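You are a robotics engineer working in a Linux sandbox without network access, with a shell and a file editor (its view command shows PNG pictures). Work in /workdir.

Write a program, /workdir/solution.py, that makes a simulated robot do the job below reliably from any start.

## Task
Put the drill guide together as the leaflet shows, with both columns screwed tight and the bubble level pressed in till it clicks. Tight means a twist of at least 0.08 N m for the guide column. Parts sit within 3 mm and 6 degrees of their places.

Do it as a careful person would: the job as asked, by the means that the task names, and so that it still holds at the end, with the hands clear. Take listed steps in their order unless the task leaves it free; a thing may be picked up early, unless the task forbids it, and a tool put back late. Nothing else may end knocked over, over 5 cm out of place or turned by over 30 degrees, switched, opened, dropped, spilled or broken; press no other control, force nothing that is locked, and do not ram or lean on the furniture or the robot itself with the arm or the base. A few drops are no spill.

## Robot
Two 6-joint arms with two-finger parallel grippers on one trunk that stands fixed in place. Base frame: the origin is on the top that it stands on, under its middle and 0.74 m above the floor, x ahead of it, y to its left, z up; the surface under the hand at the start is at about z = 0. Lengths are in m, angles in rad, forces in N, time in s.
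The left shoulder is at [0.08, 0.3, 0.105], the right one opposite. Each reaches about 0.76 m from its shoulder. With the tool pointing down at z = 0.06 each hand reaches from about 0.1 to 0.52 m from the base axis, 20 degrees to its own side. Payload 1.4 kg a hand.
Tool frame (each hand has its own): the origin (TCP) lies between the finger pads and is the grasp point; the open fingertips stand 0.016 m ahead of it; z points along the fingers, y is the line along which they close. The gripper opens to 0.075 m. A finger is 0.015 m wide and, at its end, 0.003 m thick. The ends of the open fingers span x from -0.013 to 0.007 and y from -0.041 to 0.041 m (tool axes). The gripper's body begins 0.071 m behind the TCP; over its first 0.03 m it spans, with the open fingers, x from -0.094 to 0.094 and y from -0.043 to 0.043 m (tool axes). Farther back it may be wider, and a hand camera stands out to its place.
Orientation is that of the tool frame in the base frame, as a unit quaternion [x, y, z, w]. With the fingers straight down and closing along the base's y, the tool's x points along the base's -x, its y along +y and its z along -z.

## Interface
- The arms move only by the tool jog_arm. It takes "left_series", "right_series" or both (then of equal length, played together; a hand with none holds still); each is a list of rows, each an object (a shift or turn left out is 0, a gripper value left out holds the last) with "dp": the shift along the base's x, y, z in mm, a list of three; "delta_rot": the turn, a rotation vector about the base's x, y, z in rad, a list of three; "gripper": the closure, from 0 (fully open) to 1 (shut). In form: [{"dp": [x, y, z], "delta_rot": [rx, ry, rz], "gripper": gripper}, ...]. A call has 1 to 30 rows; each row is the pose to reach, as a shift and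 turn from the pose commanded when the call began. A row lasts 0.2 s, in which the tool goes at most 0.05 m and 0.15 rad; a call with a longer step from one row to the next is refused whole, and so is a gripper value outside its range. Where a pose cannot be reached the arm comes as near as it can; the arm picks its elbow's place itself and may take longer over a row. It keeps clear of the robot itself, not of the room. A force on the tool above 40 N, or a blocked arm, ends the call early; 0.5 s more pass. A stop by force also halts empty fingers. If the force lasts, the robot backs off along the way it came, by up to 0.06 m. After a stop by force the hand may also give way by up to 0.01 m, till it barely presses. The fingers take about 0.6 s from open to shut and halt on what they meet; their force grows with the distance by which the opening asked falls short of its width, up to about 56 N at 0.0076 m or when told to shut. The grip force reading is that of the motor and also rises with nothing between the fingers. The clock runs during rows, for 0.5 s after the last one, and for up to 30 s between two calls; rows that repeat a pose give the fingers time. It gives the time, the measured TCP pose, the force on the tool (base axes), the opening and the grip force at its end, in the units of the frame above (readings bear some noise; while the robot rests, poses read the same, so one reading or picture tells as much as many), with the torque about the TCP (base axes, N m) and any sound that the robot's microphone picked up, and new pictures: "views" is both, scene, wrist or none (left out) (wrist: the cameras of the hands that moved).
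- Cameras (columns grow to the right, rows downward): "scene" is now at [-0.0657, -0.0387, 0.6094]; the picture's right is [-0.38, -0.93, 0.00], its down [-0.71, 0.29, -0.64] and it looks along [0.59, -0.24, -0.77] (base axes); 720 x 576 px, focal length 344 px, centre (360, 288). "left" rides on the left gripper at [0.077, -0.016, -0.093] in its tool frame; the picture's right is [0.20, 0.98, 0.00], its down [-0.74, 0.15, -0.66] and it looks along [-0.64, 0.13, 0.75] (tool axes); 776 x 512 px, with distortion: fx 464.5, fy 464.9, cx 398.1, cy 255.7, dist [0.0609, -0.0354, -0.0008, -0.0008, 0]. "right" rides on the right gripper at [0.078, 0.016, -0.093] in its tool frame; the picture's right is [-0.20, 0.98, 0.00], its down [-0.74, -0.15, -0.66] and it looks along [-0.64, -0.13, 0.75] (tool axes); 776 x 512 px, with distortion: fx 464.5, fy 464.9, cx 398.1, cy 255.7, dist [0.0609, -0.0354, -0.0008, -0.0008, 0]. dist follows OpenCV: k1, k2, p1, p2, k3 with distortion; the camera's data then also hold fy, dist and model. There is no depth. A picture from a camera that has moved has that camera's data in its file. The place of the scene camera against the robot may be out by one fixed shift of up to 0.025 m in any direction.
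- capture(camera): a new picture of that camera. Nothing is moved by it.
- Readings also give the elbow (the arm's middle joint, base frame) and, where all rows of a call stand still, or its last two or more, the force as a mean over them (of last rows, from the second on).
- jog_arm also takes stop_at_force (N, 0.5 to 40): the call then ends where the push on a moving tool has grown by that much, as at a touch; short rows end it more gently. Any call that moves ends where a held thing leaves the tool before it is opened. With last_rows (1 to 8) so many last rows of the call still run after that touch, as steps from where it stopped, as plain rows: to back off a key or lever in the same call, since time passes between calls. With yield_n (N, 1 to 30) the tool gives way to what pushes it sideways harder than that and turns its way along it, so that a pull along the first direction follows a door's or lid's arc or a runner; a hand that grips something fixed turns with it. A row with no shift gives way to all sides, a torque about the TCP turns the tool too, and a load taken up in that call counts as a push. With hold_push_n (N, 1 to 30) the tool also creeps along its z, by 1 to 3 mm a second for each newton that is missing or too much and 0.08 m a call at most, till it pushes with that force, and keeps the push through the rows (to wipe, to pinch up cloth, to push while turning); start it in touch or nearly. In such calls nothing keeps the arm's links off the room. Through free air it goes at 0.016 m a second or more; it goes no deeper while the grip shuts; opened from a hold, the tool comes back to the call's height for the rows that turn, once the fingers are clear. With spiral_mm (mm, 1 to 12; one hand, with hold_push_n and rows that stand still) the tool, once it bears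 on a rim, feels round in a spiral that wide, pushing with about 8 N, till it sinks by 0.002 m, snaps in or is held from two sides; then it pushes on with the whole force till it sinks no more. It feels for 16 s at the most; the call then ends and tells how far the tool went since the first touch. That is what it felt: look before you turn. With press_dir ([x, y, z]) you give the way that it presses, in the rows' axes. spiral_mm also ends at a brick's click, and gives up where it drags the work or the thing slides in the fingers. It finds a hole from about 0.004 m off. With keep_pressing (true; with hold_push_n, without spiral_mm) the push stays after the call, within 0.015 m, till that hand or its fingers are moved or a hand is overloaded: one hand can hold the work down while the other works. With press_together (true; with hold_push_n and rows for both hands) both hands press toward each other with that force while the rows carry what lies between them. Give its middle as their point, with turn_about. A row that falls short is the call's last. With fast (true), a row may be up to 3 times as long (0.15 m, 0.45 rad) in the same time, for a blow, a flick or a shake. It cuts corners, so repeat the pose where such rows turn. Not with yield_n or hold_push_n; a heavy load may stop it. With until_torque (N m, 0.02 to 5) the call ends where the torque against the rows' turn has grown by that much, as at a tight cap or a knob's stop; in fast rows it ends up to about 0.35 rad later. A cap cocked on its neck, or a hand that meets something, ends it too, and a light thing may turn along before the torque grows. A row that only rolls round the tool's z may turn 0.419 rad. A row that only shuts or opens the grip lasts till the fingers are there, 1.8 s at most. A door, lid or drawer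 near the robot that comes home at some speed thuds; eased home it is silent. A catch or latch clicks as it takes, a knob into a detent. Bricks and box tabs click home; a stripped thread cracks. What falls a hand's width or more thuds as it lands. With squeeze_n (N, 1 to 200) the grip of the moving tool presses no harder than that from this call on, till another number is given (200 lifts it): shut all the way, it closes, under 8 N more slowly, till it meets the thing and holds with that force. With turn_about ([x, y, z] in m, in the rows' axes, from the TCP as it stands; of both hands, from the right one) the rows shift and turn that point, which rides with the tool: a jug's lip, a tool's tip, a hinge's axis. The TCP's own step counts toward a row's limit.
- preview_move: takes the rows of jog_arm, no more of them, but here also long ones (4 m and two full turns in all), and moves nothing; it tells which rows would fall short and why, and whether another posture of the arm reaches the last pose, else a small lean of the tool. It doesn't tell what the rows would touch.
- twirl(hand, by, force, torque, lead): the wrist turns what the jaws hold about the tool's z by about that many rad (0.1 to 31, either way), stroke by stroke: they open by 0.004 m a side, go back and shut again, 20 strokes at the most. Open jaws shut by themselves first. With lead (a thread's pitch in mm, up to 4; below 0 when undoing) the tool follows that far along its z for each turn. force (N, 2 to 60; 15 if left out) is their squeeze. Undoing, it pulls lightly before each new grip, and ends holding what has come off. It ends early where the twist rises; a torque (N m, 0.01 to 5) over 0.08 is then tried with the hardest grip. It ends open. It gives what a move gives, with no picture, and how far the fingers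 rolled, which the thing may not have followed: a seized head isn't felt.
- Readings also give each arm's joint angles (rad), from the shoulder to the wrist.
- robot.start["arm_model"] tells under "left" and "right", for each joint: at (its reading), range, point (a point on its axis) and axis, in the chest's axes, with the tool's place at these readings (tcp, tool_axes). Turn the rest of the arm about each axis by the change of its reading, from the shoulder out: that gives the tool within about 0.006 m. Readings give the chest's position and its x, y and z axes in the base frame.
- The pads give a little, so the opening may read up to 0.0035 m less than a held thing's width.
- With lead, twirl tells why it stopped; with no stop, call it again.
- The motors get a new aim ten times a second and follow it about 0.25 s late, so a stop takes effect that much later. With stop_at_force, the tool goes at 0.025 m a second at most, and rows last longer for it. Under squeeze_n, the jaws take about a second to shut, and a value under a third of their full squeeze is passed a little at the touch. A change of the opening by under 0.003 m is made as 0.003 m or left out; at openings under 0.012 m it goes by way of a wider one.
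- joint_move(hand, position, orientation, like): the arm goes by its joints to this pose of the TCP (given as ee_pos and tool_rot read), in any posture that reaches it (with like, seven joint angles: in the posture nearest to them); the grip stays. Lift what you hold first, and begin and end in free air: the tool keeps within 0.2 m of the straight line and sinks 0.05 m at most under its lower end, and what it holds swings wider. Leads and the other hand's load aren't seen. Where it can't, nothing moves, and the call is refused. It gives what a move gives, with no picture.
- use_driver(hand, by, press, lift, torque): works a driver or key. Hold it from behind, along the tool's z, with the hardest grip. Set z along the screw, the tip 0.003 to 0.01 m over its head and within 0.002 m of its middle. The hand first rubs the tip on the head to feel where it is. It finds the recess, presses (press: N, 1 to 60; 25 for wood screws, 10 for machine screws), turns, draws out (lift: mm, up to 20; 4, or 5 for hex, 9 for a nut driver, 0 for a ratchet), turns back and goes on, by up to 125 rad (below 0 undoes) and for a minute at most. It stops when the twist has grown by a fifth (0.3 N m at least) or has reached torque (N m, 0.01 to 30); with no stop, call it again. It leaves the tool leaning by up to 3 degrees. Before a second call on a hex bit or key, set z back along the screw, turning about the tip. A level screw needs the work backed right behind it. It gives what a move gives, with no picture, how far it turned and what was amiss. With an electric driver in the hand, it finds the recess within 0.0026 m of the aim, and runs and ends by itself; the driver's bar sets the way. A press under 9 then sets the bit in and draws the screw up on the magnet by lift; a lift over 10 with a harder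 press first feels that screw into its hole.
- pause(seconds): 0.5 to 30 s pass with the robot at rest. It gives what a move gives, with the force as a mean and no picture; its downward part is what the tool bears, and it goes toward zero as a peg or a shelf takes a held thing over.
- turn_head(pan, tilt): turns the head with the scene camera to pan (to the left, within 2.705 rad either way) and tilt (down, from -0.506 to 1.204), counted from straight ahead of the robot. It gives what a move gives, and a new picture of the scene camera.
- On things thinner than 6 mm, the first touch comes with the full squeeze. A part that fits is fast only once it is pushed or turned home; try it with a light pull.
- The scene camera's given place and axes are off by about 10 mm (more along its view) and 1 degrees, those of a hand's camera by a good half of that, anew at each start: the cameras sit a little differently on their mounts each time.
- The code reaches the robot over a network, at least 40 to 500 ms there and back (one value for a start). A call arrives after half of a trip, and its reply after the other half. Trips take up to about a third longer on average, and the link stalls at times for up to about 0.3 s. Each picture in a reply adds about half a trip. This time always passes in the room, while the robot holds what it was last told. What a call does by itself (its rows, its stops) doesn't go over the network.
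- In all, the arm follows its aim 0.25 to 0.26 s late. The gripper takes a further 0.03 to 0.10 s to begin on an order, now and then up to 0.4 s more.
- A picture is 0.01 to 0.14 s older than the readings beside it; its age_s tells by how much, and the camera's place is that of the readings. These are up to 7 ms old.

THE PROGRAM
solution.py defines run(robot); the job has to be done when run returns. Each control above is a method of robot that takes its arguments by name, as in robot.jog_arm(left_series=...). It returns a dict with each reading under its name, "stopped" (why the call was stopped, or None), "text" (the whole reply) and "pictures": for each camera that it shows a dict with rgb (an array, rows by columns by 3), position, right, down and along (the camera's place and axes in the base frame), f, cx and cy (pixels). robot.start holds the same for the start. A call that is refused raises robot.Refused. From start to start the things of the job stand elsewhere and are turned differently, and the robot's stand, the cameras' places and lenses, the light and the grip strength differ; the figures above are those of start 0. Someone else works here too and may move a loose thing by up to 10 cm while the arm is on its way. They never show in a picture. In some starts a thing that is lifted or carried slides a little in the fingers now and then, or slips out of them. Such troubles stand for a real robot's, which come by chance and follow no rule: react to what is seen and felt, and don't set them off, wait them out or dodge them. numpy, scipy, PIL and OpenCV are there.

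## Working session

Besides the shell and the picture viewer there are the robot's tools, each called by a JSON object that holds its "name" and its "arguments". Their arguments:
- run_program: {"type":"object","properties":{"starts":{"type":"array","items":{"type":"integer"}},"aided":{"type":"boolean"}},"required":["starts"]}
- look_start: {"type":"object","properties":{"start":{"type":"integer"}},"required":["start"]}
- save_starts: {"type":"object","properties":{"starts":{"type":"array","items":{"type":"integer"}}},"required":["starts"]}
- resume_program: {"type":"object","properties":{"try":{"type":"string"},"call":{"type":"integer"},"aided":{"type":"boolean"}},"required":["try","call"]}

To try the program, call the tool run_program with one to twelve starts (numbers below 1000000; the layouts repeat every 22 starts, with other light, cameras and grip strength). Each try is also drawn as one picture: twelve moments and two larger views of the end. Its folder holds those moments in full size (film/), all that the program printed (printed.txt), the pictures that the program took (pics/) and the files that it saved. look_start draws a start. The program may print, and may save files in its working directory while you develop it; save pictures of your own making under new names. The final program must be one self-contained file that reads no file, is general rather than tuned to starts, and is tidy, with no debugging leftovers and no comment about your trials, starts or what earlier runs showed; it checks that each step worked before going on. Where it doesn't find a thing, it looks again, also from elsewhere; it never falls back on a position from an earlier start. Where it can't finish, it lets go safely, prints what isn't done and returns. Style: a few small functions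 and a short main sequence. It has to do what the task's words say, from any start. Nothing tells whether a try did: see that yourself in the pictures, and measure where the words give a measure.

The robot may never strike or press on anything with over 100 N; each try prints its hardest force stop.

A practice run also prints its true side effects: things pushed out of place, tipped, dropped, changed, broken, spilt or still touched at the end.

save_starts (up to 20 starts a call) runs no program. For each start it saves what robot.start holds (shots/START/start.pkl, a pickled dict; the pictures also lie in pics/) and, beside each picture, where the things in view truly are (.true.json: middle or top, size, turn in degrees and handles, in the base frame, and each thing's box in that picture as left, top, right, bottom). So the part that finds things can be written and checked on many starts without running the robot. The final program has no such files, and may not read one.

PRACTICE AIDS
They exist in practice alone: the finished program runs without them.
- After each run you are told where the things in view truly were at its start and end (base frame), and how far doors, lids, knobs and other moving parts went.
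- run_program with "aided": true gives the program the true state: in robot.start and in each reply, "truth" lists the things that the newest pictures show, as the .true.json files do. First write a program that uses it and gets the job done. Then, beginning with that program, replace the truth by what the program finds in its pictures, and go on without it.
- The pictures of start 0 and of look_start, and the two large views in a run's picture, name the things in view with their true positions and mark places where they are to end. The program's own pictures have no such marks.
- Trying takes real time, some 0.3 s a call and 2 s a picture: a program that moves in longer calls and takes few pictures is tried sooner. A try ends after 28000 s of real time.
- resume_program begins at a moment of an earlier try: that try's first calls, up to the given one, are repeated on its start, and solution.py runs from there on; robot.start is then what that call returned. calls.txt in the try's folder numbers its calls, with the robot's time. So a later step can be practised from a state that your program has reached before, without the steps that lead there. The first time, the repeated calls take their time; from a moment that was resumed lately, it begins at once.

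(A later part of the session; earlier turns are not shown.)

```bash
cd /workdir && cat src/d_vision.py src/e_arm.py
```

```text
# ---------------------------------------------------------------- seeing

WIDE, FINE = (24, 16), (10, 7, 4, 3, 2)


def sample(image, pixels):
    pixels = pixels.astype(np.float32)
    return cv2.remap(image, pixels[..., 0], pixels[..., 1], cv2.INTER_LINEAR, borderMode=cv2.BORDER_REPLICATE)


def doubt(tilt, yaw, across, height):
    """How far a pose may be off in its parent's axes, given in degrees and mm."""
    return np.array([across * MM, across * MM, height * MM, tilt * DEG, tilt * DEG, yaw * DEG]) + 1e-7


class View:
    """An undistorted picture of the hand camera, and the fitting of bodies to it."""

    def __init__(self, picture, camera, fingers):
        self.camera, self.fingers = camera, fingers
        self.focal = np.array([picture["f"], picture.get("fy", picture["f"])])
        self.centre = np.array([picture["cx"], picture["cy"]])
        lens = np.array([[self.focal[0], 0, self.centre[0]], [0, self.focal[1], self.centre[1]], [0, 0, 1]])
        bend = np.array(picture.get("dist", np.zeros(5)))
        rgb = cv2.undistort(picture["rgb"], lens, bend)
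        self.rgb = cv2.GaussianBlur(rgb.astype(np.float32), (0, 0), 0.7)
        self.frame = (cv2.undistort(np.full(rgb.shape[:2], 255, np.uint8), lens, bend) == 255).astype(np.uint8)
        self.frame = cv2.erode(self.frame, np.ones((9, 9)), borderValue=0)
        self.frame[-50:] = 0
        self.clear = self.frame * (1 - self.finger_mask())
        self.support = {}

    def project(self, points):
        return np.clip(points[..., :2] / np.maximum(points[..., 2:], MM) * self.focal + self.centre, -5000, 5000)

    def finger_mask(self):
        mask = np.zeros_like(self.frame)
        for hull in self.fingers.hulls():
            pixels = self.project(carry(inverse(self.camera.local), hull))
            cv2.fillConvexPoly(mask, cv2.convexHull(np.int32(np.round(pixels))), 1)
        return cv2.dilate(mask, np.ones((7, 7)))

    def outline(self, body, others):
        """The body's edge samples that are in sight."""
        eye = self.camera.world[:3, 3]
        rows = body.edges(carry(inverse(body.world), eye))
        if not len(rows):
            return rows
        points = carry(inverse(self.camera.world) @ body.world, rows[:, :3])
        between_fingers = self.fingers.parent in body.chain() and body.name in ("fingers", "column")
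        free = sample(self.frame if between_fingers else self.clear, self.project(points)[None])[0]
        rows = rows[(points[:, 2] > 0.02) & (free > 0)]
        for other in others + [self.fingers] * between_fingers:
            if other is not body and len(rows):
                margin = -0.7 * MM if other.name in ("board", "base") else 0.7 * MM
                rows = rows[~other.hides(eye, carry(body.world, rows[:, :3]), margin)]
        return rows

    def pixels(self, body, rows):
        """Where edge samples lie in the picture, their outward normals, and pixels per metre along them."""
        to_camera = inverse(self.camera.world) @ body.world
        pixels, ahead, outside = (self.project(carry(to_camera, rows[:, :3] + 1e-4 * step))
                                  for step in (0, rows[:, 3:6], rows[:, 6:9]))
        normals = unit((ahead - pixels)[:, ::-1] * (1, -1))
        normals *= np.where(((outside - pixels) * normals).sum(1) < 0, -1, 1)[:, None]
        return pixels, normals, np.linalg.norm(ahead - pixels, axis=1) * 1e4

    def match(self, body, rows, reach):
        """The nearest fitting edge across each sample: its pixel, the normal and a weight."""
        pixels, normals, scale = self.pixels(body, rows)
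        steps = np.arange(-reach - 2, reach + 2.1, 0.5)
        line = pixels[:, None] + normals[:, None] * steps[None, :, None]
        along = normals[:, None, ::-1] * (1, -1)
        if rows[:, 12].any():
            pitch = (rows[:, 12] * scale)[:, None, None]
            profile = np.min([sample(self.rgb, line + k * pitch * along) for k in np.linspace(-0.5, 0.5, 9)], axis=0)
        else:
            profile = np.mean([sample(self.rgb, line + k * along) for k in (-1.5, 0, 1.5)], axis=0)
        rise, steps = profile[:, 2:] - profile[:, :-2], steps[1:-1]
        tinted = np.maximum(np.einsum("ijk,ik->ij", rise, rows[:, 9:12]), 0)
        gleam = gaussian_filter1d(rise.mean(2, keepdims=True), 5, axis=1, mode="nearest")
        slope = np.where(rows[:, 9:12].any(1)[:, None], tinted, 1.5 * np.linalg.norm(rise - gleam, axis=2))
        peaks = (slope[:, 1:-1] >= slope[:, :-2]) & (slope[:, 1:-1] > slope[:, 2:])
        best = (slope[:, 1:-1] * peaks * np.exp(-0.5 * (steps[1:-1] / reach) ** 2)).argmax(1) + 1
        index = np.arange(len(rows))
        before, top, after = (slope[index, best + k] for k in (-1, 0, 1))
        offset = steps[best] + np.clip(0.25 * (before - after) / np.minimum(before - 2 * top + after, -1e-6), -1, 1)
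        contrast = top * peaks[index, best - 1] / (profile[index, best + 1].mean(1) + 20)
        return pixels + normals * offset[:, None], normals, np.clip((contrast - 0.02) / 0.08, 0, 1)

    def misfit(self, body, rows, found, normals, movers):
        """Each sample's distance from its edge in pixels, and how it changes as the movers move."""
        points = carry(body.world, rows[:, :3])
        seen = carry(inverse(self.camera.world), points)
        error = ((self.project(seen) - found) * normals).sum(1)
        pull = normals * self.focal / seen[:, 2:]
        pull = np.c_[pull, -(pull * seen[:, :2]).sum(1) / seen[:, 2]] @ self.camera.world[:3, :3].T
        rates = np.zeros((len(rows), 6 * len(movers)))
        for k, mover in enumerate(movers):
            sign = (mover in body.chain()) - (mover in self.camera.chain())
            if sign:
                axes = mover.world[:3, :3] @ mover.local[:3, :3].T
                rates[:, 6 * k:6 * k + 6] = sign * np.c_[pull @ axes, np.cross(points - mover.world[:3, 3], pull) @ axes]
        return error, rates

    def fit(self, bodies, doubts, reaches, others, also=()):
        """Moves the doubted bodies so that the edges of the bodies lie on those of this picture and any further ones."""
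        movers, views = list(doubts), (self, *also)
        start = [mover.local for mover in movers]
        prior = np.concatenate([doubts[mover] for mover in movers]) ** -2
        shift = np.zeros(len(prior))
        for reach in reaches:
            outlines = [(view, body, view.outline(body, others)) for view in views for body in bodies]
            matches = [(view, body, rows, *view.match(body, rows, reach)) for view, body, rows in outlines if len(rows)]
            spread = max(0.6, reach / 4)
            for _ in range(4):
                stiffness, push = np.diag(prior), prior * shift
                for view, body, rows, found, normals, weight in matches:
                    error, rates = view.misfit(body, rows, found, normals, movers)
                    weight = weight / (spread ** 2 + error ** 2) / (1 + (error / spread / 3) ** 2) / 3
                    stiffness = stiffness + rates.T @ (rates * weight[:, None])
                    push = push + rates.T @ (error * weight)
                shift = shift - np.linalg.solve(stiffness, push)
                for mover, local, step in zip(movers, start, shift.reshape(-1, 6)):
                    mover.local = changed(local, step)
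        for view, body, _ in outlines:
            view.support[body] = 0, 0.0
        for view, body, rows, found, normals, weight in matches:
            hits = (np.abs(view.misfit(body, rows, found, normals, [])[0]) < 1.2) & (weight > 0.1)
            view.support[body] = len(rows), hits.mean()

    def tally(self, bodies):
        """How many of the bodies' samples were in sight in the last fit, and the share that lay on edges."""
        counts, shares = np.array([self.support.get(body, (0, 0.0)) for body in bodies]).T
        return counts.sum(), counts @ shares / max(counts.sum(), 1)

    def shows(self, bodies, share, count=15):
        return (np.array(self.tally(bodies)) >= (count, share)).all()

    def merit(self, bodies):
        count, share = self.tally(bodies)
        return count * (share - 0.7)

    def refit(self, bodies, mover, wide, shifts, others, count):
        """Fits afresh with the mover shifted in each way, and keeps a fit that the picture bears out clearly better."""
        old = best = self.merit(bodies) + 0.1 * self.tally(bodies)[0], mover.local, dict(self.support)
        for shift in shifts:
            mover.local = pose(shift) @ old[1]
            self.fit(bodies, {mover: wide}, WIDE + FINE, others)
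            if self.merit(bodies) > best[0] and self.shows(bodies, 0.62, count):
                best = self.merit(bodies), mover.local, dict(self.support)
        _, mover.local, self.support = best
        return best is not old

    def keep(self, known):
        """Makes the view stay true when the hand moves on, and blanks out the known parts and the edges of board and base."""
        self.camera, mask = Body("camera", None, self.camera.world), np.zeros_like(self.clear)
        for body in known:
            for block in body.blocks * (body.name not in ("board", "base")):
                corners = np.r_[block.rim + block.low * UP, block.rim + block.high * UP]
                corners = carry(inverse(self.camera.world) @ body.world, corners)
                if corners[:, 2].min() > 0.02:
                    cv2.fillConvexPoly(mask, cv2.convexHull(np.int32(self.project(corners))), 1)
            rows = self.outline(body, known)
            pixels, normals, scale = self.pixels(body, rows)
            for pixel, along in zip(pixels, normals[:, ::-1] * (1, -1) * scale[:, None] * body.blocks[0].gap / 2):
                cv2.line(mask, *(np.int32(pixel + side * along) for side in (1, -1)), 1)
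        self.clear = self.clear * (1 - cv2.dilate(mask, np.ones((5, 5))))

    def scan(self, body, stances, spots, step):
        """The body in each stance on the spots where its outline parts the colours well, with scores, best first."""
        shade = cv2.GaussianBlur(np.log(self.rgb + 12), (0, 0), 1.5)
        eye, to_camera = self.camera.world[:3, 3], inverse(self.camera.world)
        spots = spots[(np.abs(self.project(carry(to_camera, spots)) - self.centre) < 1.2 * self.centre).all(1)]
        tiles, found = np.round(spots[:, :2] / 0.04), []
        for tile in np.unique(tiles, axis=0):
            near = spots[(tiles == tile).all(1)]
            for stance in stances:
                rows = body.edges(carry(inverse(stance), eye - near.mean(0)))
                rows = rows[rows[:, 9:12].any(1) | (body.name in ("column", "spindle"))]
                rows = rows[::max(1, len(rows) // 50)]
                points, along = carry(stance, rows[:, :3]), rows[:, 3:6] @ stance[:3, :3].T
                across = unit(np.cross(along, points + near.mean(0) - eye))
                across *= np.sign((across * (rows[:, 6:9] @ stance[:3, :3].T)).sum(1))[:, None]
                inside, outside = (self.project(carry(to_camera, points + side * step * across + near[:, None]))
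                                   for side in (-0.8, 0.8))
                seen = np.prod([sample(self.clear, at) for at in (inside, outside, (inside + outside) / 2)], axis=0)
                contrast = sample(shade, outside) - sample(shade, inside)
                gain = np.where(rows[:, 9:12].any(1), (contrast * rows[:, 9:12]).sum(2), 2.5 * contrast.std(2) + 0.4 * np.abs(contrast.mean(2)))
                score = (np.clip(gain / 0.35, -0.5, 1) * seen).sum(1) / (0.6 * seen.sum(1) + 0.4 * len(rows))
                found.append((score.max(), pose(near[score.argmax()]) @ stance))
        return sorted(found, key=first, reverse=True)


# ---------------------------------------------------------------- the arm

JOINTS = [0, 1, 3, 4, 5, 6]
FULL_OPENING = 0.075
CAMERA_BODY = np.array([86, 16, -102]) * MM


# Slices through a finger (mm): tool z, x of its far edge, thickness.
FINGER_SLICES = ((14, -7, 3), (10, -10, 3.5), (5, -15, 4.5), (0, -19, 5.5), (-6, -25, 6.5), (-12, -30, 7.5),
                 (-20, -37, 11), (-30, -46, 15), (-40, -58, 19), (-52, -94, 24))


def hand_spheres(opening):
    """Spheres that cover the hand, one per row: centre in the tool's frame, radius."""
    rows = [(x, side * (opening / MM + thick) / 2, z, thick / 2) for z, far, thick in FINGER_SLICES for side in (1, -1)
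            for x in np.linspace(6 - thick / 2, far + thick / 2, int((6 - far) / max(thick / 2, 4)) + 1)]
    rails = [(x, y, -83, 12) for x in np.linspace(-82, 0, 8) for y in np.linspace(-33, 33, 7)]
    wrist = [(-44, 0, z, 33) for z in range(-110, -200, -20)] + [(-44, 0, -220, 50)]
    camera = [(x, 12, x / 6 - 118, 9) for x in range(-10, 70, 12)] + [(86, 16, -102, 24)]
    return np.array(rows + rails + wrist + camera) * MM


class Linkage:
    """The right arm's joints, and how the true pose of the tool differs from the read one."""

    def __init__(self, start):
        model, chest = start["arm_model"]["right"], np.array(start["chest position"])
        self.zero, self.limits = np.array(model["at"])[JOINTS], np.array(model["range"])[JOINTS]
        self.points, self.axes = np.array(model["point"])[JOINTS] + chest, unit(np.array(model["axis"])[JOINTS])
        self.tool = pose(model["tcp"] + chest, Rotation.from_matrix(np.array(model["tool_axes"]).T).as_matrix())
        self.offsets, self.rest, self.learnt_at = np.zeros(6), np.zeros(6), np.zeros(6)
        self.weight, self.evidence = np.diag(np.r_[[3 * DEG] * 6, 0.03, 0.03, 0.01] ** -2), np.zeros(9)

    def forward(self, angles):
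        """The tool's pose, a point on each joint's axis, and how the tool shifts and turns with each joint."""
        link, points, axes = np.eye(4), [], []
        for point, axis, angle in zip(self.points, self.axes, angles - self.zero):
            points.append(carry(link, point))
            axes.append(link[:3, :3] @ axis)
            turn = rotation(axis * angle)
            link = link @ pose(point - turn @ point, turn)
        tool = link @ self.tool
        return tool, points, np.c_[np.cross(axes, tool[:3, 3] - points), axes].T

    def error(self, angles):
        return self.forward(angles)[2] @ self.offsets + self.rest

    def learn(self, angles, error, sure):
        """Takes in a seen error; a sure one also tells of the offset in each joint and in the map."""
        rates = self.forward(angles)[2]
        if sure:
            effects = np.c_[rates, np.eye(6, 3)]
            news = min(1, np.abs(angles - self.learnt_at).max() / 0.3 + 0.05)
            weighted = news * effects.T / doubt(0.6, 0.6, 2, 2) ** 2
            self.weight, self.evidence = self.weight + weighted @ effects, self.evidence + weighted @ error
            self.offsets, self.learnt_at = np.linalg.solve(self.weight, self.evidence)[:6], angles
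        self.rest = error - rates @ self.offsets

    def solve(self, goal, angles):
        """Joint angles for a true pose and their least distance from a limit, below zero if out of reach."""
        for _ in range(40):
            tool, points, rates = self.forward(angles)
            miss = change(changed(tool, rates @ self.offsets + self.rest), goal)
            if np.abs(miss).max() < 1e-4:
                upper_arm = np.linspace(points[1], points[2], 20)
                room = np.linalg.norm(upper_arm - carry(tool, CAMERA_BODY), axis=1).min() - 0.04
                return angles, min(*(angles - self.limits[:, 0]), *(self.limits[:, 1] - angles), 6 * room)
            step = np.linalg.solve(rates.T @ rates + 1e-5 * np.eye(6), rates.T @ miss)
            angles = angles + step * min(1, 0.4 / np.abs(step).max())
            angles[5] = (angles[5] + np.pi) % (2 * np.pi) - np.pi
        return angles, -1.0


class Arm:
    """Moves the right hand. `tool` is its true pose: the reading, corrected by what the pictures showed."""

    def __init__(self, robot):
        self.robot, self.linkage, self.clicks = robot, Linkage(robot.start), 0
        self.tool = Body("tool")
        self.fingers = Fingers("fingers", self.tool)
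        self.take(robot.start)
        picture = robot.start["pictures"]["right"]
        axes = Rotation.from_matrix(np.array([picture["right"], picture["down"], picture["along"]]).T)
        self.camera = Body("camera", self.tool, inverse(self.read) @ pose(picture["position"], axes.as_matrix()))

    def take(self, reply):
        self.reply = reply
        self.read = pose(reply["right_ee_pos"], Rotation.from_quat(reply["right_tool_rot"]).as_matrix())
        self.angles = np.array(reply["right_joint angles"])[JOINTS]
        self.clicks += "snap" in reply.get("text", "")
        self.fingers.adjust(reply["right_width"])
        self.tool.local = changed(self.read, self.linkage.error(self.angles))

    def learn(self, sure):
        self.linkage.learn(self.angles, change(self.read, self.tool.local), sure)

    def picture(self):
        return View(self.robot.capture(camera="right")["pictures"]["right"], self.camera, self.fingers)

    def jog(self, rows, **options):
        self.take(self.robot.jog_arm(right_series=rows, **options))
        return not self.reply["stopped"]

    def swing(self, goal, share):
        """The pose that the tool passes when all joints turn evenly towards the goal."""
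        angles = self.linkage.solve(goal, self.angles)[0]
        return self.linkage.forward(self.angles + share * (angles - self.angles))[0]

    def follow(self, goals):
        """How the true poses will read, and how near the joints come to a limit: below zero if out of reach."""
        angles, least, readings = self.angles, np.inf, []
        for goal in goals:
            angles, margin = self.linkage.solve(goal, angles)
            readings.append(changed(goal, -self.linkage.error(angles)))
            least = min(least, margin)
            if least < 0:
                break
        return readings, least

    def leeway(self, goals):
        return self.follow(goals)[1]

    @staticmethod
    def rows(start, readings):
        steps = [change(start, reading) for reading in readings]
        return [{"dp": list(step[:3] / MM), "delta_rot": list(step[3:])} for step in steps]

    def clears_body(self, goals):
        """Whether the robot would take these true poses without meeting itself."""
        rows = self.rows(self.read, self.follow(goals)[0])
        return "robot's body" not in self.robot.preview_move(right_series=rows)["text"]

    def move(self, *goals, stride=0.025, **options):
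        """Takes the tool through true poses; tells whether nothing stopped it."""
        poses = [self.tool.world]
        for goal in goals:
            poses += line(poses[-1], goal, stride)
        readings, leeway = self.follow(poses[1:])
        if leeway < 0:
            raise Trouble("a pose is out of reach")
        readings.insert(0, self.read)
        for first in range(0, len(readings) - 1, 29):
            rows = self.rows(readings[first], readings[first + 1:first + 30])
            if not self.jog(rows + rows[-1:], **options):
                return False
        return True

    def shift(self, vector, **options):
        return self.move(pose(vector) @ self.tool.world, **options)

    def open(self, width):
        self.jog([{"gripper": float(np.clip(1 - width / FULL_OPENING, 0, 1))}] * 2)

    def grip(self, force):
        self.jog([{"gripper": 1.0}] * 4, squeeze_n=force)
```

```bash
cd /workdir && cat src/f_cell.py src/g_find.py src/h_grasp.py
```

```text
# ---------------------------------------------------------------- hand and eye together

BERTH = 16 * MM
STAR = np.r_[np.zeros((1, 3)), np.eye(3), -np.eye(3)]

# How far a part may shift along and turn about the tool's axes while it is held fast, and when it has slid.
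HELD_FAST = np.r_[np.array([0.4, 0.15, 0.4]) * MM, np.array([0.3, 0.7, 0.3]) * DEG]
SLID = np.r_[np.array([3.5, 0.25, 3.5]) * MM, np.array([0.5, 6, 0.5]) * DEG]


class Cell:
    """The arm and the kit, and what is known of them."""

    def __init__(self, robot):
        self.arm, self.kit = Arm(robot), Kit()
        self.pads = Body("pads", self.arm.tool)
        self.wanted, self.held, self.lost, self.grasp = None, None, None, None
        self.dice = np.random.default_rng(0)

    def known(self):
        return [body for body in self.kit.bodies if body is not self.lost]

    def look(self, wide=False, doubts=()):
        """Takes a picture and brings the hand, the base, the wanted part and the doubted ones into line with it."""
        arm, kit = self.arm, self.kit
        view, known = arm.picture(), self.known()
        scenery = [body for body in known if body is not self.held]
        movable = [body for body in scenery if body in (kit.base, self.wanted) and body.parent is kit.board]
        loose = {body: doubt(1, 2, 1, 0.5) if body.stray else doubt(0, 0.5, 0.7, 0) for body in movable}
        loose[arm.tool] = doubt(0.8, 0.8, 4, 3) if wide else doubt(0.6, 0.6, 2, 2)
        loose.update(doubts)
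        if wide:
            view.fit(scenery, {arm.tool: loose[arm.tool]}, WIDE, known)
        view.fit(scenery, loose, FINE, known)
        if not view.shows(scenery, 0.68):
            view.refit(scenery, arm.tool, doubt(1, 1, 4, 4), 8 * MM * STAR, known, 80)
        for body in movable:
            count = 60 if body is kit.base else 20
            if not view.shows([body], 0.55) and view.refit([body], body, doubt(0, 5, 6, 0), STAR[:1], known, count):
                view.fit(scenery, loose, FINE, known)
        arm.learn(sure=view.shows(scenery, 0.68, 120))
        if self.held:
            self.watch(view, wide)
        return view

    def watch(self, view, wide):
        """Finds how the part lies in the fingers now, as it may have turned or slid."""
        self.pads.local = self.grasp
        view.fit([self.held], {self.pads: HELD_FAST}, FINE, self.kit.bodies)
        if wide or not view.shows([self.held], 0.7):
            spare = carry(self.held.world, self.held.skin())[:, 2].max() - self.arm.tool.world[2, 3] + 10 * MM
            drops = np.outer(np.arange(0, max(spare * wide, MM), 6 * MM), -self.arm.tool.world[2, :3])
            if view.refit([self.held], self.pads, SLID, drops, self.kit.bodies, 20):
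                self.grasp = self.pads.local

    def clasp(self, part, point, across):
        """Ties a part to the hand, with its gripped point midway between the pads and square to them."""
        local = inverse(self.arm.tool.world) @ part.world
        self.grasp = self.pads.local = pose(carry(local, point) * (1, 0, 1))
        square = rotation(np.cross(local[:3, :3] @ across, (0, 1, 0))) @ local[:3, :3]
        self.held, part.parent, part.local = part, self.pads, pose(-square @ point, square)

    def in_hand(self):
        return inverse(self.arm.tool.world) @ self.held.world

    def spheres(self):
        """Spheres that cover the hand and what it holds."""
        spheres = hand_spheres(self.arm.fingers.width)
        if self.held:
            return np.r_[spheres, np.pad(carry(self.in_hand(), self.held.skin()), ((0, 0), (0, 1)))]
        return spheres

    def near(self, tool, spread):
        """A random pose near the given one, mostly higher and nearer to the arm."""
        upright_load = self.held and self.held.world[2, 2] > 0.9
        lean = 0 if upright_load else self.dice.uniform(-2, 6) * spread
        turn = rotation(self.dice.normal(0, 5 * spread) * UP) @ tool[:3, :3] @ rotation((0, -lean, 0))
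        return pose(tool[:3, 3] + self.dice.normal((-0.3, -0.5, 0.6), 1.0) * spread, turn)

    def route(self, goal):
        """A way to the goal that is in reach and gives everything a berth, grown from both ends."""
        spheres, ends = self.spheres(), np.array([self.arm.tool.world, goal])
        gaps = self.kit.clearance(ends, spheres, [self.held])

        def free(start, end):
            poses = np.array(line(start, end, 0.008))
            away = np.linalg.norm(poses[:, None, :3, 3] - ends[:, :3, 3], axis=2)
            need = np.minimum(BERTH, (gaps - MM + 0.15 * away).min(1))
            return (self.kit.clearance(poses, spheres, [self.held]) >= need).all() and self.arm.leeway(poses[::-2]) > 0.02

        trees, sample = ([[ends[0]]], [[ends[1]]]), goal
        for count in range(600):
            ways = [min(tree, key=lambda way: np.dot(apart(way[-1], sample), (1, 0.1))) for tree in trees]
            links = [free(way[-1], sample) for way in ways]
            if all(links):
                way, short = ways[0] + [sample] + ways[1][::-1], [ends[0]]
                while len(way) > 1:
                    way = way[next((k for k in range(len(way) - 1, 1, -1) if free(way[0], way[k])), 1):]
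                    short.append(way[0])
                return short[1:]
            for tree, way, link in zip(trees, ways, links):
                tree += [way + [sample]] * int(link)
            start, end = (tree[self.dice.integers(len(tree))][-1] for tree in trees)
            share = self.dice.choice([0, 0.25, 0.5, 0.75, 1])
            centre = self.arm.swing(goal, share) if count % 2 else between(start, end, share)
            sample = self.near(centre, min(0.05, 0.02 + count * MM))
        raise Trouble("no clear way was found")

    def travel(self, goal):
        for waypoint in self.route(goal):
            if not self.arm.move(waypoint):
                raise Trouble("the arm was stopped on its way")
        return self.look(wide=True)

    def ease(self, tools, opening, ignore):
        """How well tool poses suit, from 1 at best to below 0: by reach and by the room round the hand."""
        reach = self.arm.leeway(tools) / 0.25
        if reach < 0:
            return -9
        spheres = hand_spheres(opening)
        tips = spheres[:, 2] > -15 * MM
        at_tips, behind = (self.kit.clearance(tools, spheres[chosen], ignore).min() / MM for chosen in (tips, ~tips))
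        return min(1, reach, behind / 12, (at_tips + 10) / 12, at_tips / 2 + 0.5)


# ---------------------------------------------------------------- finding things

# Tool poses from which the board is first looked at: place, azimuth, lean.
SURVEY = (((0.41, -0.13, 0.12), 80, 10), ((0.35, -0.16, 0.12), 85, 5), ((0.26, -0.18, 0.12), 85, 5))
# Points on and round the board (mm) at which a search looks, each along an azimuth.
SWEEP = ((0, -80, 80), (-190, -60, 80), (190, -70, 60), (190, 70, 60), (0, 100, 80), (-190, 80, 80),
         (-130, -160, 10), (120, -160, 10), (-290, 0, 100), (300, -20, 20))


def grid(middle, span, step):
    ticks = np.arange(-int(span / step), int(span / step) + 1) * step
    return middle + np.stack(np.meshgrid(ticks, ticks, [0.0]), -1).reshape(-1, 3)


def locate(cell, mover, turns):
    """Finds the base in a new picture and moves the mover, itself or the board, to match."""
    arm, base = cell.arm, cell.kit.base
    view = arm.picture()
    stances = [upright(0, 0, 0, heading(base.world) + turn * DEG) for turn in range(-turns, turns + 1, 4)]
    ahead = carry(arm.tool.world, (-0.04, 0, 0.1))
    found = view.scan(base, stances, grid(np.r_[ahead[:2], BOARD_TOP * MM], 0.2, 5 * MM), 5 * MM)[0][1]
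    mover.attach(mover.parent, found @ inverse(base.world) @ mover.world)
    view.fit([base], {arm.tool: doubt(4, 4, 4, 4), mover: doubt(0, 3, 10, 0)}, WIDE + FINE, [])
    arm.learn(sure=False)
    return view.shows([base], 0.5, 60)


def survey(cell):
    """Fits the camera's mount to the fingers, finds the board by the base, and looks along it."""
    arm, board = cell.arm, cell.kit.board
    poses = [pose(place, aim(azimuth * DEG, lean * DEG)) for place, azimuth, lean in SURVEY]
    arm.move(pose((0.40, -0.22, 0.13), aim(60 * DEG, 10 * DEG)), poses[0])
    arm.picture().fit([arm.fingers], {arm.camera: doubt(0.5, 0.5, 6, 6)}, (40, 30) + WIDE + FINE, [])
    for tool in poses:
        arm.move(tool)
        board.local = np.eye(4)
        if locate(cell, board, 12):
            break
    else:
        raise Trouble("the base was not found")
    for tool in poses:
        arm.move(tool)
        cell.look(wide=True)


def glance(cell, point, azimuth=80):
    """Looks at the point, about along the azimuth, from a free pose that shows it beyond the fingertips."""
    options, camera = [], cell.arm.camera.local[:3, 3]
    for turn in (0, 20, -20, 45, -45, 70, -70):
        for height, lean in ((0.12, 0), (0.13, 10), (0.15, 20), (0.18, 30), (0.22, 40)):
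            turned = aim((azimuth + turn) * DEG, lean * DEG)
            sight = turned @ (-0.42, 0, 0.91)
            back = (height + turned[2] @ camera - point[2]) / sight[2]
            tool = pose(point + back * sight - turned @ camera, turned)
            room = cell.kit.clearance([tool], cell.spheres(), [cell.held])[0] / 0.025
            options.append((min(1, cell.arm.leeway([tool]) / 0.15, room) - abs(turn) / 150 - lean / 100, tool))
    view = cell.travel(max(options, key=first)[1])
    view.keep(cell.known())
    return view


def check_base(cell):
    """Makes sure of where the base is, as it or the whole board may have been moved."""
    kit = cell.kit
    for azimuth in (80, 40, 100):
        view = glance(cell, kit.base.middle, azimuth)
        if view.shows([kit.base], 0.55, 40):
            return
        locate(cell, kit.base if view.shows([kit.board], 0.6) else kit.board, 60)
    raise Trouble("the base was not found")


def flipped(part, frame):
    return frame @ pose(part.size[1] * UP, rotation((np.pi, 0, 0)))


def stances(part):
    """The ways in which the part can stand, lie or lean, with its middle over the origin."""
    radius, height = part.size
    if part.name == "carriage":
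        return [upright(0, 0, 0, yaw * DEG) for yaw in range(-90, 90, 5)]
    turns = np.arange(0, np.pi * (1 if part.name in ("pin", "spring", "column") else 2), min(0.4, 12 * MM / height))
    frames = [np.eye(4), flipped(part, np.eye(4))]
    for slope in np.array([0, 1, -1]) * np.arcsin(min(0.7, 45 * MM / height)):
        middle = (radius * np.cos(slope) + height / 2 * abs(np.sin(slope))) * UP
        frames += [pose(middle, lying(turn) @ rotation((0, slope, 0))) @ pose(-height / 2 * UP) for turn in turns]
    return frames


def alike(one, other):
    distance, angle = apart(one, other)
    return distance < 20 * MM and angle < 15 * DEG


def candidates(cell, part, view, middle, span, count):
    """Resting poses round the middle that the view suggests for the part."""
    spots = grid(middle, span, 3 * MM)
    spots = spots[carry(inverse(cell.kit.board.world), spots)[:, 1] < (LEAFLET_FOOT + 15) * MM]
    spots[:, 2] = cell.kit.floor(spots)
    chosen = []
    for _, frame in view.scan(part, stances(part), spots, 3 * MM):
        if len(chosen) < count and not any(alike(frame, other) for other in chosen):
            chosen.append(frame)
    return chosen


def match(cell, part, start, views):
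    """Fits the part to the views from a pose; gives how well they bear it out, from 0 to 1, and the pose."""
    pivot = Body("pivot", None, pose(carry(start, part.size[1] / 2 * UP)))
    part.attach(pivot, start)
    views[0].fit([part], {pivot: doubt(8, 6, 6, 6)}, WIDE[2 - len(views):] + FINE, cell.known(), views[1:])
    part.attach(cell.kit.board)
    counts, shares = np.array([view.tally([part]) for view in views]).T
    contrasts = [view.scan(part, [pose(-part.middle) @ part.world], part.middle[None], 2 * MM) for view in views]
    contrast = np.mean([found[0][0] if found else 0 for found in contrasts])
    skin = carry(part.world, part.skin())
    buried = (cell.kit.floor(skin) - skin[:, 2] > 4 * MM).mean() * (part.world[2, 2] < 0.97)
    return (counts @ shares / (counts.sum() + 10) + contrast) / 2 - buried, part.world


def polish(cell, part, starts, views):
    """The best match from any of the starts, tried also along the part's axis and with its ends swapped."""
    best = max((match(cell, part, start, views) for start in starts), key=first)
    if part.name == "carriage":
        return best
    starts = [best[1] @ pose(share * part.size[1] * UP) for share in (0, 0.08, -0.08, 0.16, -0.16, 0.3, -0.3)]
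    best = max((match(cell, part, start, views) for start in starts), key=first)
    ends = []
    for start in (best[1], flipped(part, best[1])):
        score, frame = match(cell, part, start, views)
        ends.append((sum(view.merit([part]) for view in views) + 3 * frame[2, 2], score, frame))
    return max(ends, key=first)[1:]


def standard(part, frame):
    """The same rest with the axes that the grasps expect: x downward, and of two like ends the handier as the top."""
    if part.name == "carriage":
        return frame @ upright(0, 0, 0, np.pi * (abs(heading(frame) - 0.2) > np.pi / 2))
    if part.name in ("pin", "spring") and frame[:3, 2] @ (0.3, -0.6, 1) < 0:
        frame = flipped(part, frame)
    return frame @ upright(0, 0, 0, np.arctan2(-frame[2, 1], -frame[2, 0]))


def find(cell, part, guesses):
    """Looks for the part where it was last and then all round the board, till two views bear it out."""
    kit, below = cell.kit, part.middle * (1, 1, 0) + 0.025 * UP
    points = [(carry(kit.board.world, (x * MM, y * MM, 0.02)), azimuth) for x, y, azimuth in SWEEP]
    points = [(below, 80)] + sorted(points, key=lambda point: np.linalg.norm(point[0] - below))
    cell.lost, best, tried = part, (0.0, guesses[0]), []
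    for point, azimuth in points:
        part.attach(kit.board, best[1])
        view = glance(cell, point, azimuth)
        starts = guesses + candidates(cell, part, view, point, 0.2, 8)
        matches = [match(cell, part, start, [view]) for start in starts]
        score, frame = max(matches, key=lambda found: found[0] - 0.2 * sum(alike(found[1], old) for old in tried))
        if score > 0.45:
            tried.append(frame)
            part.attach(kit.board, frame)
            views = [glance(cell, part.middle, azimuth) for azimuth in (20, 90)]
            starts = [start for view in views for start in candidates(cell, part, view, part.middle, 0.04, 4)]
            best = max(best, polish(cell, part, [frame] + guesses + starts, views), key=first)
        if best[0] > 0.65:
            break
    part.attach(kit.board, standard(part, best[1]))
    if best[0] < 0.5:
        raise Trouble(f"the {part.name} was not found")
    cell.lost, part.stray = None, True


# ---------------------------------------------------------------- choosing grasps

# In mm, degrees and N: the point gripped on the part, its place ahead of the tool's origin, the leans of the tool that
# suit, the part's width, the squeeze, the lift that frees it from its packing, and where it is gripped when it lies.
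Grip = namedtuple("Grip", "point depth leans width force lift sides")
GRIPS = {"bushing": Grip((0, 0, 23.5), 9, (5, 12, 20), 25, 30, 25, (24, 20)),
         "pin": Grip((0, 0, 33), 6, (15, 20, 25), 12, 30, 30, (31, 21, 11)),
         "level": Grip((0, 0, 13), 10, (20, 25), 18, 30, 20, (11, 6)),
         "column": Grip((0, 0, 72.5), 15, (22, 26, 30), 16, 35, 25, (65, 45, 85, 105)),
         "spring": Grip((0, 0, 54), 6, (45, 50), 23, 20, 25, (45, 60, 30, 15)),
         "carriage": Grip((-36, 0, 17), 6, (32, 36), 38, 55, 20, ()),
         "spindle": Grip((0, 0, 110), 7, (55, 58, 62), 19, 40, 64, (110, 77))}

# A place in the base's frame, in mm: where, the height of the part's foot as it enters, as it is let go and at home,
# and the part's axes there if they matter.
Seat = namedtuple("Seat", "at mouth rest home turn", defaults=[None])
ASIDE = Seat((85, -105), 0, 0, 0, np.eye(3))
FREE_SPOTS = ((-40, -122, 0), (-60, -122, 0), (-42, -30, PLATE_TOP))
HOVER = 18
BACK = np.array([0.65, 0.0, -0.76])


def hold(grip, azimuth, lean):
    """The tool's pose in the frame of the part that it grips."""
    return pose(np.array(grip.point) * MM, aim(azimuth * DEG, lean * DEG)) @ pose((MM, 0, -grip.depth * MM))


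def backed(tool, distance):
    """The tool's pose drawn back along its camera's line of sight, always rising a little."""
    return pose(np.maximum(tool[:3, :3] @ BACK, (-1, -1, 0.15)) * distance * MM) @ tool


def opening(part):
    return (GRIPS[part.name].width + (12 if part.stray else 17)) * MM


def seated(cell, seat, height):
    return cell.kit.base.world @ pose(np.array([*seat.at, height]) * MM, np.eye(3) if seat.turn is None else seat.turn)


def unspun(grasp):
    """The turn of a rod about its own axis that makes the fingers point towards its x."""
    return rotation(-np.arctan2(grasp[1, 2], grasp[0, 2]) * UP)


def side_grips(part):
    """The grips on a rod that lies: the fingertips end just short of its far side."""
    grip = GRIPS[part.name]
    return [grip._replace(point=(0, 0, along), depth=17.5 - grip.width / 2, leans=(55, 52, 58, 62, 68), lift=30,
                          force=grip.force + 15 * (part.name == "column")) for along in grip.sides]


def approaches(cell, part, grip, lean):
    """The ways in from above to the grip and up again, each with its ease."""
    options = []
    for azimuth in [0] if part.name == "carriage" else range(-180, 180, 10):
        tool = part.world @ hold(grip, azimuth, lean)
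        if tool[2, 2] < -0.4 and abs(tool[2, 1]) < 0.55:
            way = [backed(tool, 45), backed(tool, 22), tool, pose(grip.lift * MM * UP) @ tool]
            odd = abs(np.arctan2(-tool[0, 1], tool[1, 1]) / DEG - 75) / (1500 if part.stray else 500) + abs(tool[2, 1]) / 2
            options.append((cell.ease(way, opening(part), [part]) - odd, way))
    return options


def best_turn(cell, part, grasp, seat):
    """How well the grasp suits at the seat, and the seat turned so that the hand has most room."""
    axis = seated(cell, seat, 100)[None, :3, 3]
    around = [body for body in cell.kit.bodies if body is part or body.name == "column" and body.distance(axis) < 0]
    options = []
    for azimuth in range(-30, 121, 10) if seat.turn is None else [75]:
        turned = seat._replace(turn=rotation(azimuth * DEG * UP) @ unspun(grasp)) if seat.turn is None else seat
        above, down = (seated(cell, turned, height) @ grasp for height in (seat.mouth + HOVER, seat.rest))
        ease = cell.ease([above, down, backed(down, 25), backed(down, 50)], opening(part), around)
        options.append((ease - abs(azimuth - 75) / 200, turned))
    return max(options, key=first)


def best_rest(cell, part, grasp):
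    """How well the grasp suits for putting the part on a free spot, best upright or else lying the handy way, and that seat."""
    if part.name == "carriage":
        return 1, ASIDE
    radius, height = np.array(part.size) / MM
    balance, skin = max(height / 2, GRIPS[part.name].sides[0]), np.pad(part.skin(), ((0, 0), (0, 1)))
    rests = [(lying(turn * DEG), radius, 0.3 + abs(turn + 65) / 100) for turn in range(-245, 115, 15)]
    rests += [(rotation(turn * DEG * UP), 0, abs(turn - 75) / 400) for turn in range(-180, 180, 15) if part.name != "spindle"]
    options = []
    for x, y, floor in FREE_SPOTS[:2 + (height < 30)]:
        for turn, rise, cost in rests:
            seat = Seat(np.array([x, y]) - balance * turn[:2, 2], *[floor + rise] * 3, turn @ unspun(grasp))
            down = seated(cell, seat, seat.rest) @ grasp
            if down[2, 2] < -0.4 and cell.kit.clearance([seated(cell, seat, seat.rest + 4)], skin, [part])[0] > 3 * MM:
                ease = cell.ease([down, pose(HOVER * MM * UP) @ down, backed(down, 50)], opening(part), [part])
                options.append((min(3 * ease, 1) - cost - 3 * (ease < -0.2), seat))
    return max(options, key=first, default=(-9, None))


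def choose(cell, part, options, least):
    for ease, grip, way in sorted(options, key=first, reverse=True):
        if ease > least and cell.arm.clears_body(way):
            return grip, inverse(part.world) @ way[2]
    return None


def best_grasp(cell, part, seat):
    """The grip and grasp that suit best both where the part is and at its seat, if there are any."""
    options = []
    for order, grip in enumerate([GRIPS[part.name]] + side_grips(part) * part.stray):
        for rank, lean in enumerate(grip.leans):
            ways = [(ease, way) for ease, way in approaches(cell, part, grip, lean) if ease > -0.3]
            there = best_turn(cell, part, hold(grip, 0, lean), seat)[0] if ways else 0
            options += [(min(here, there) + 0.2 * here - 0.05 * order - 0.08 * rank, grip, way) for here, way in ways]
    return choose(cell, part, options, 0 if part.stray and part.name != "carriage" else -0.3)


def best_pinch(cell, part):
    """The grip and grasp that suit best for moving the part to a free spot."""
    options = []
    for order, grip in enumerate(side_grips(part)):
        for lean in np.outer((1, -1), (10, 25, 40, 55, 70, 90, 110, 125, 145)).ravel():
            here, way = max(approaches(cell, part, grip, lean), key=first, default=(-9, None))
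            if here > -0.9:
                there = best_rest(cell, part, inverse(part.world) @ way[2])[0]
                options.append((min(2 * here, 1) + there - 0.1 * order - abs(abs(lean) - 90) / 500, grip, way))
    choice = choose(cell, part, options, -2.5)
    if not choice:
        raise Trouble(f"the hand has no room at the {part.name}")
    return choice
```

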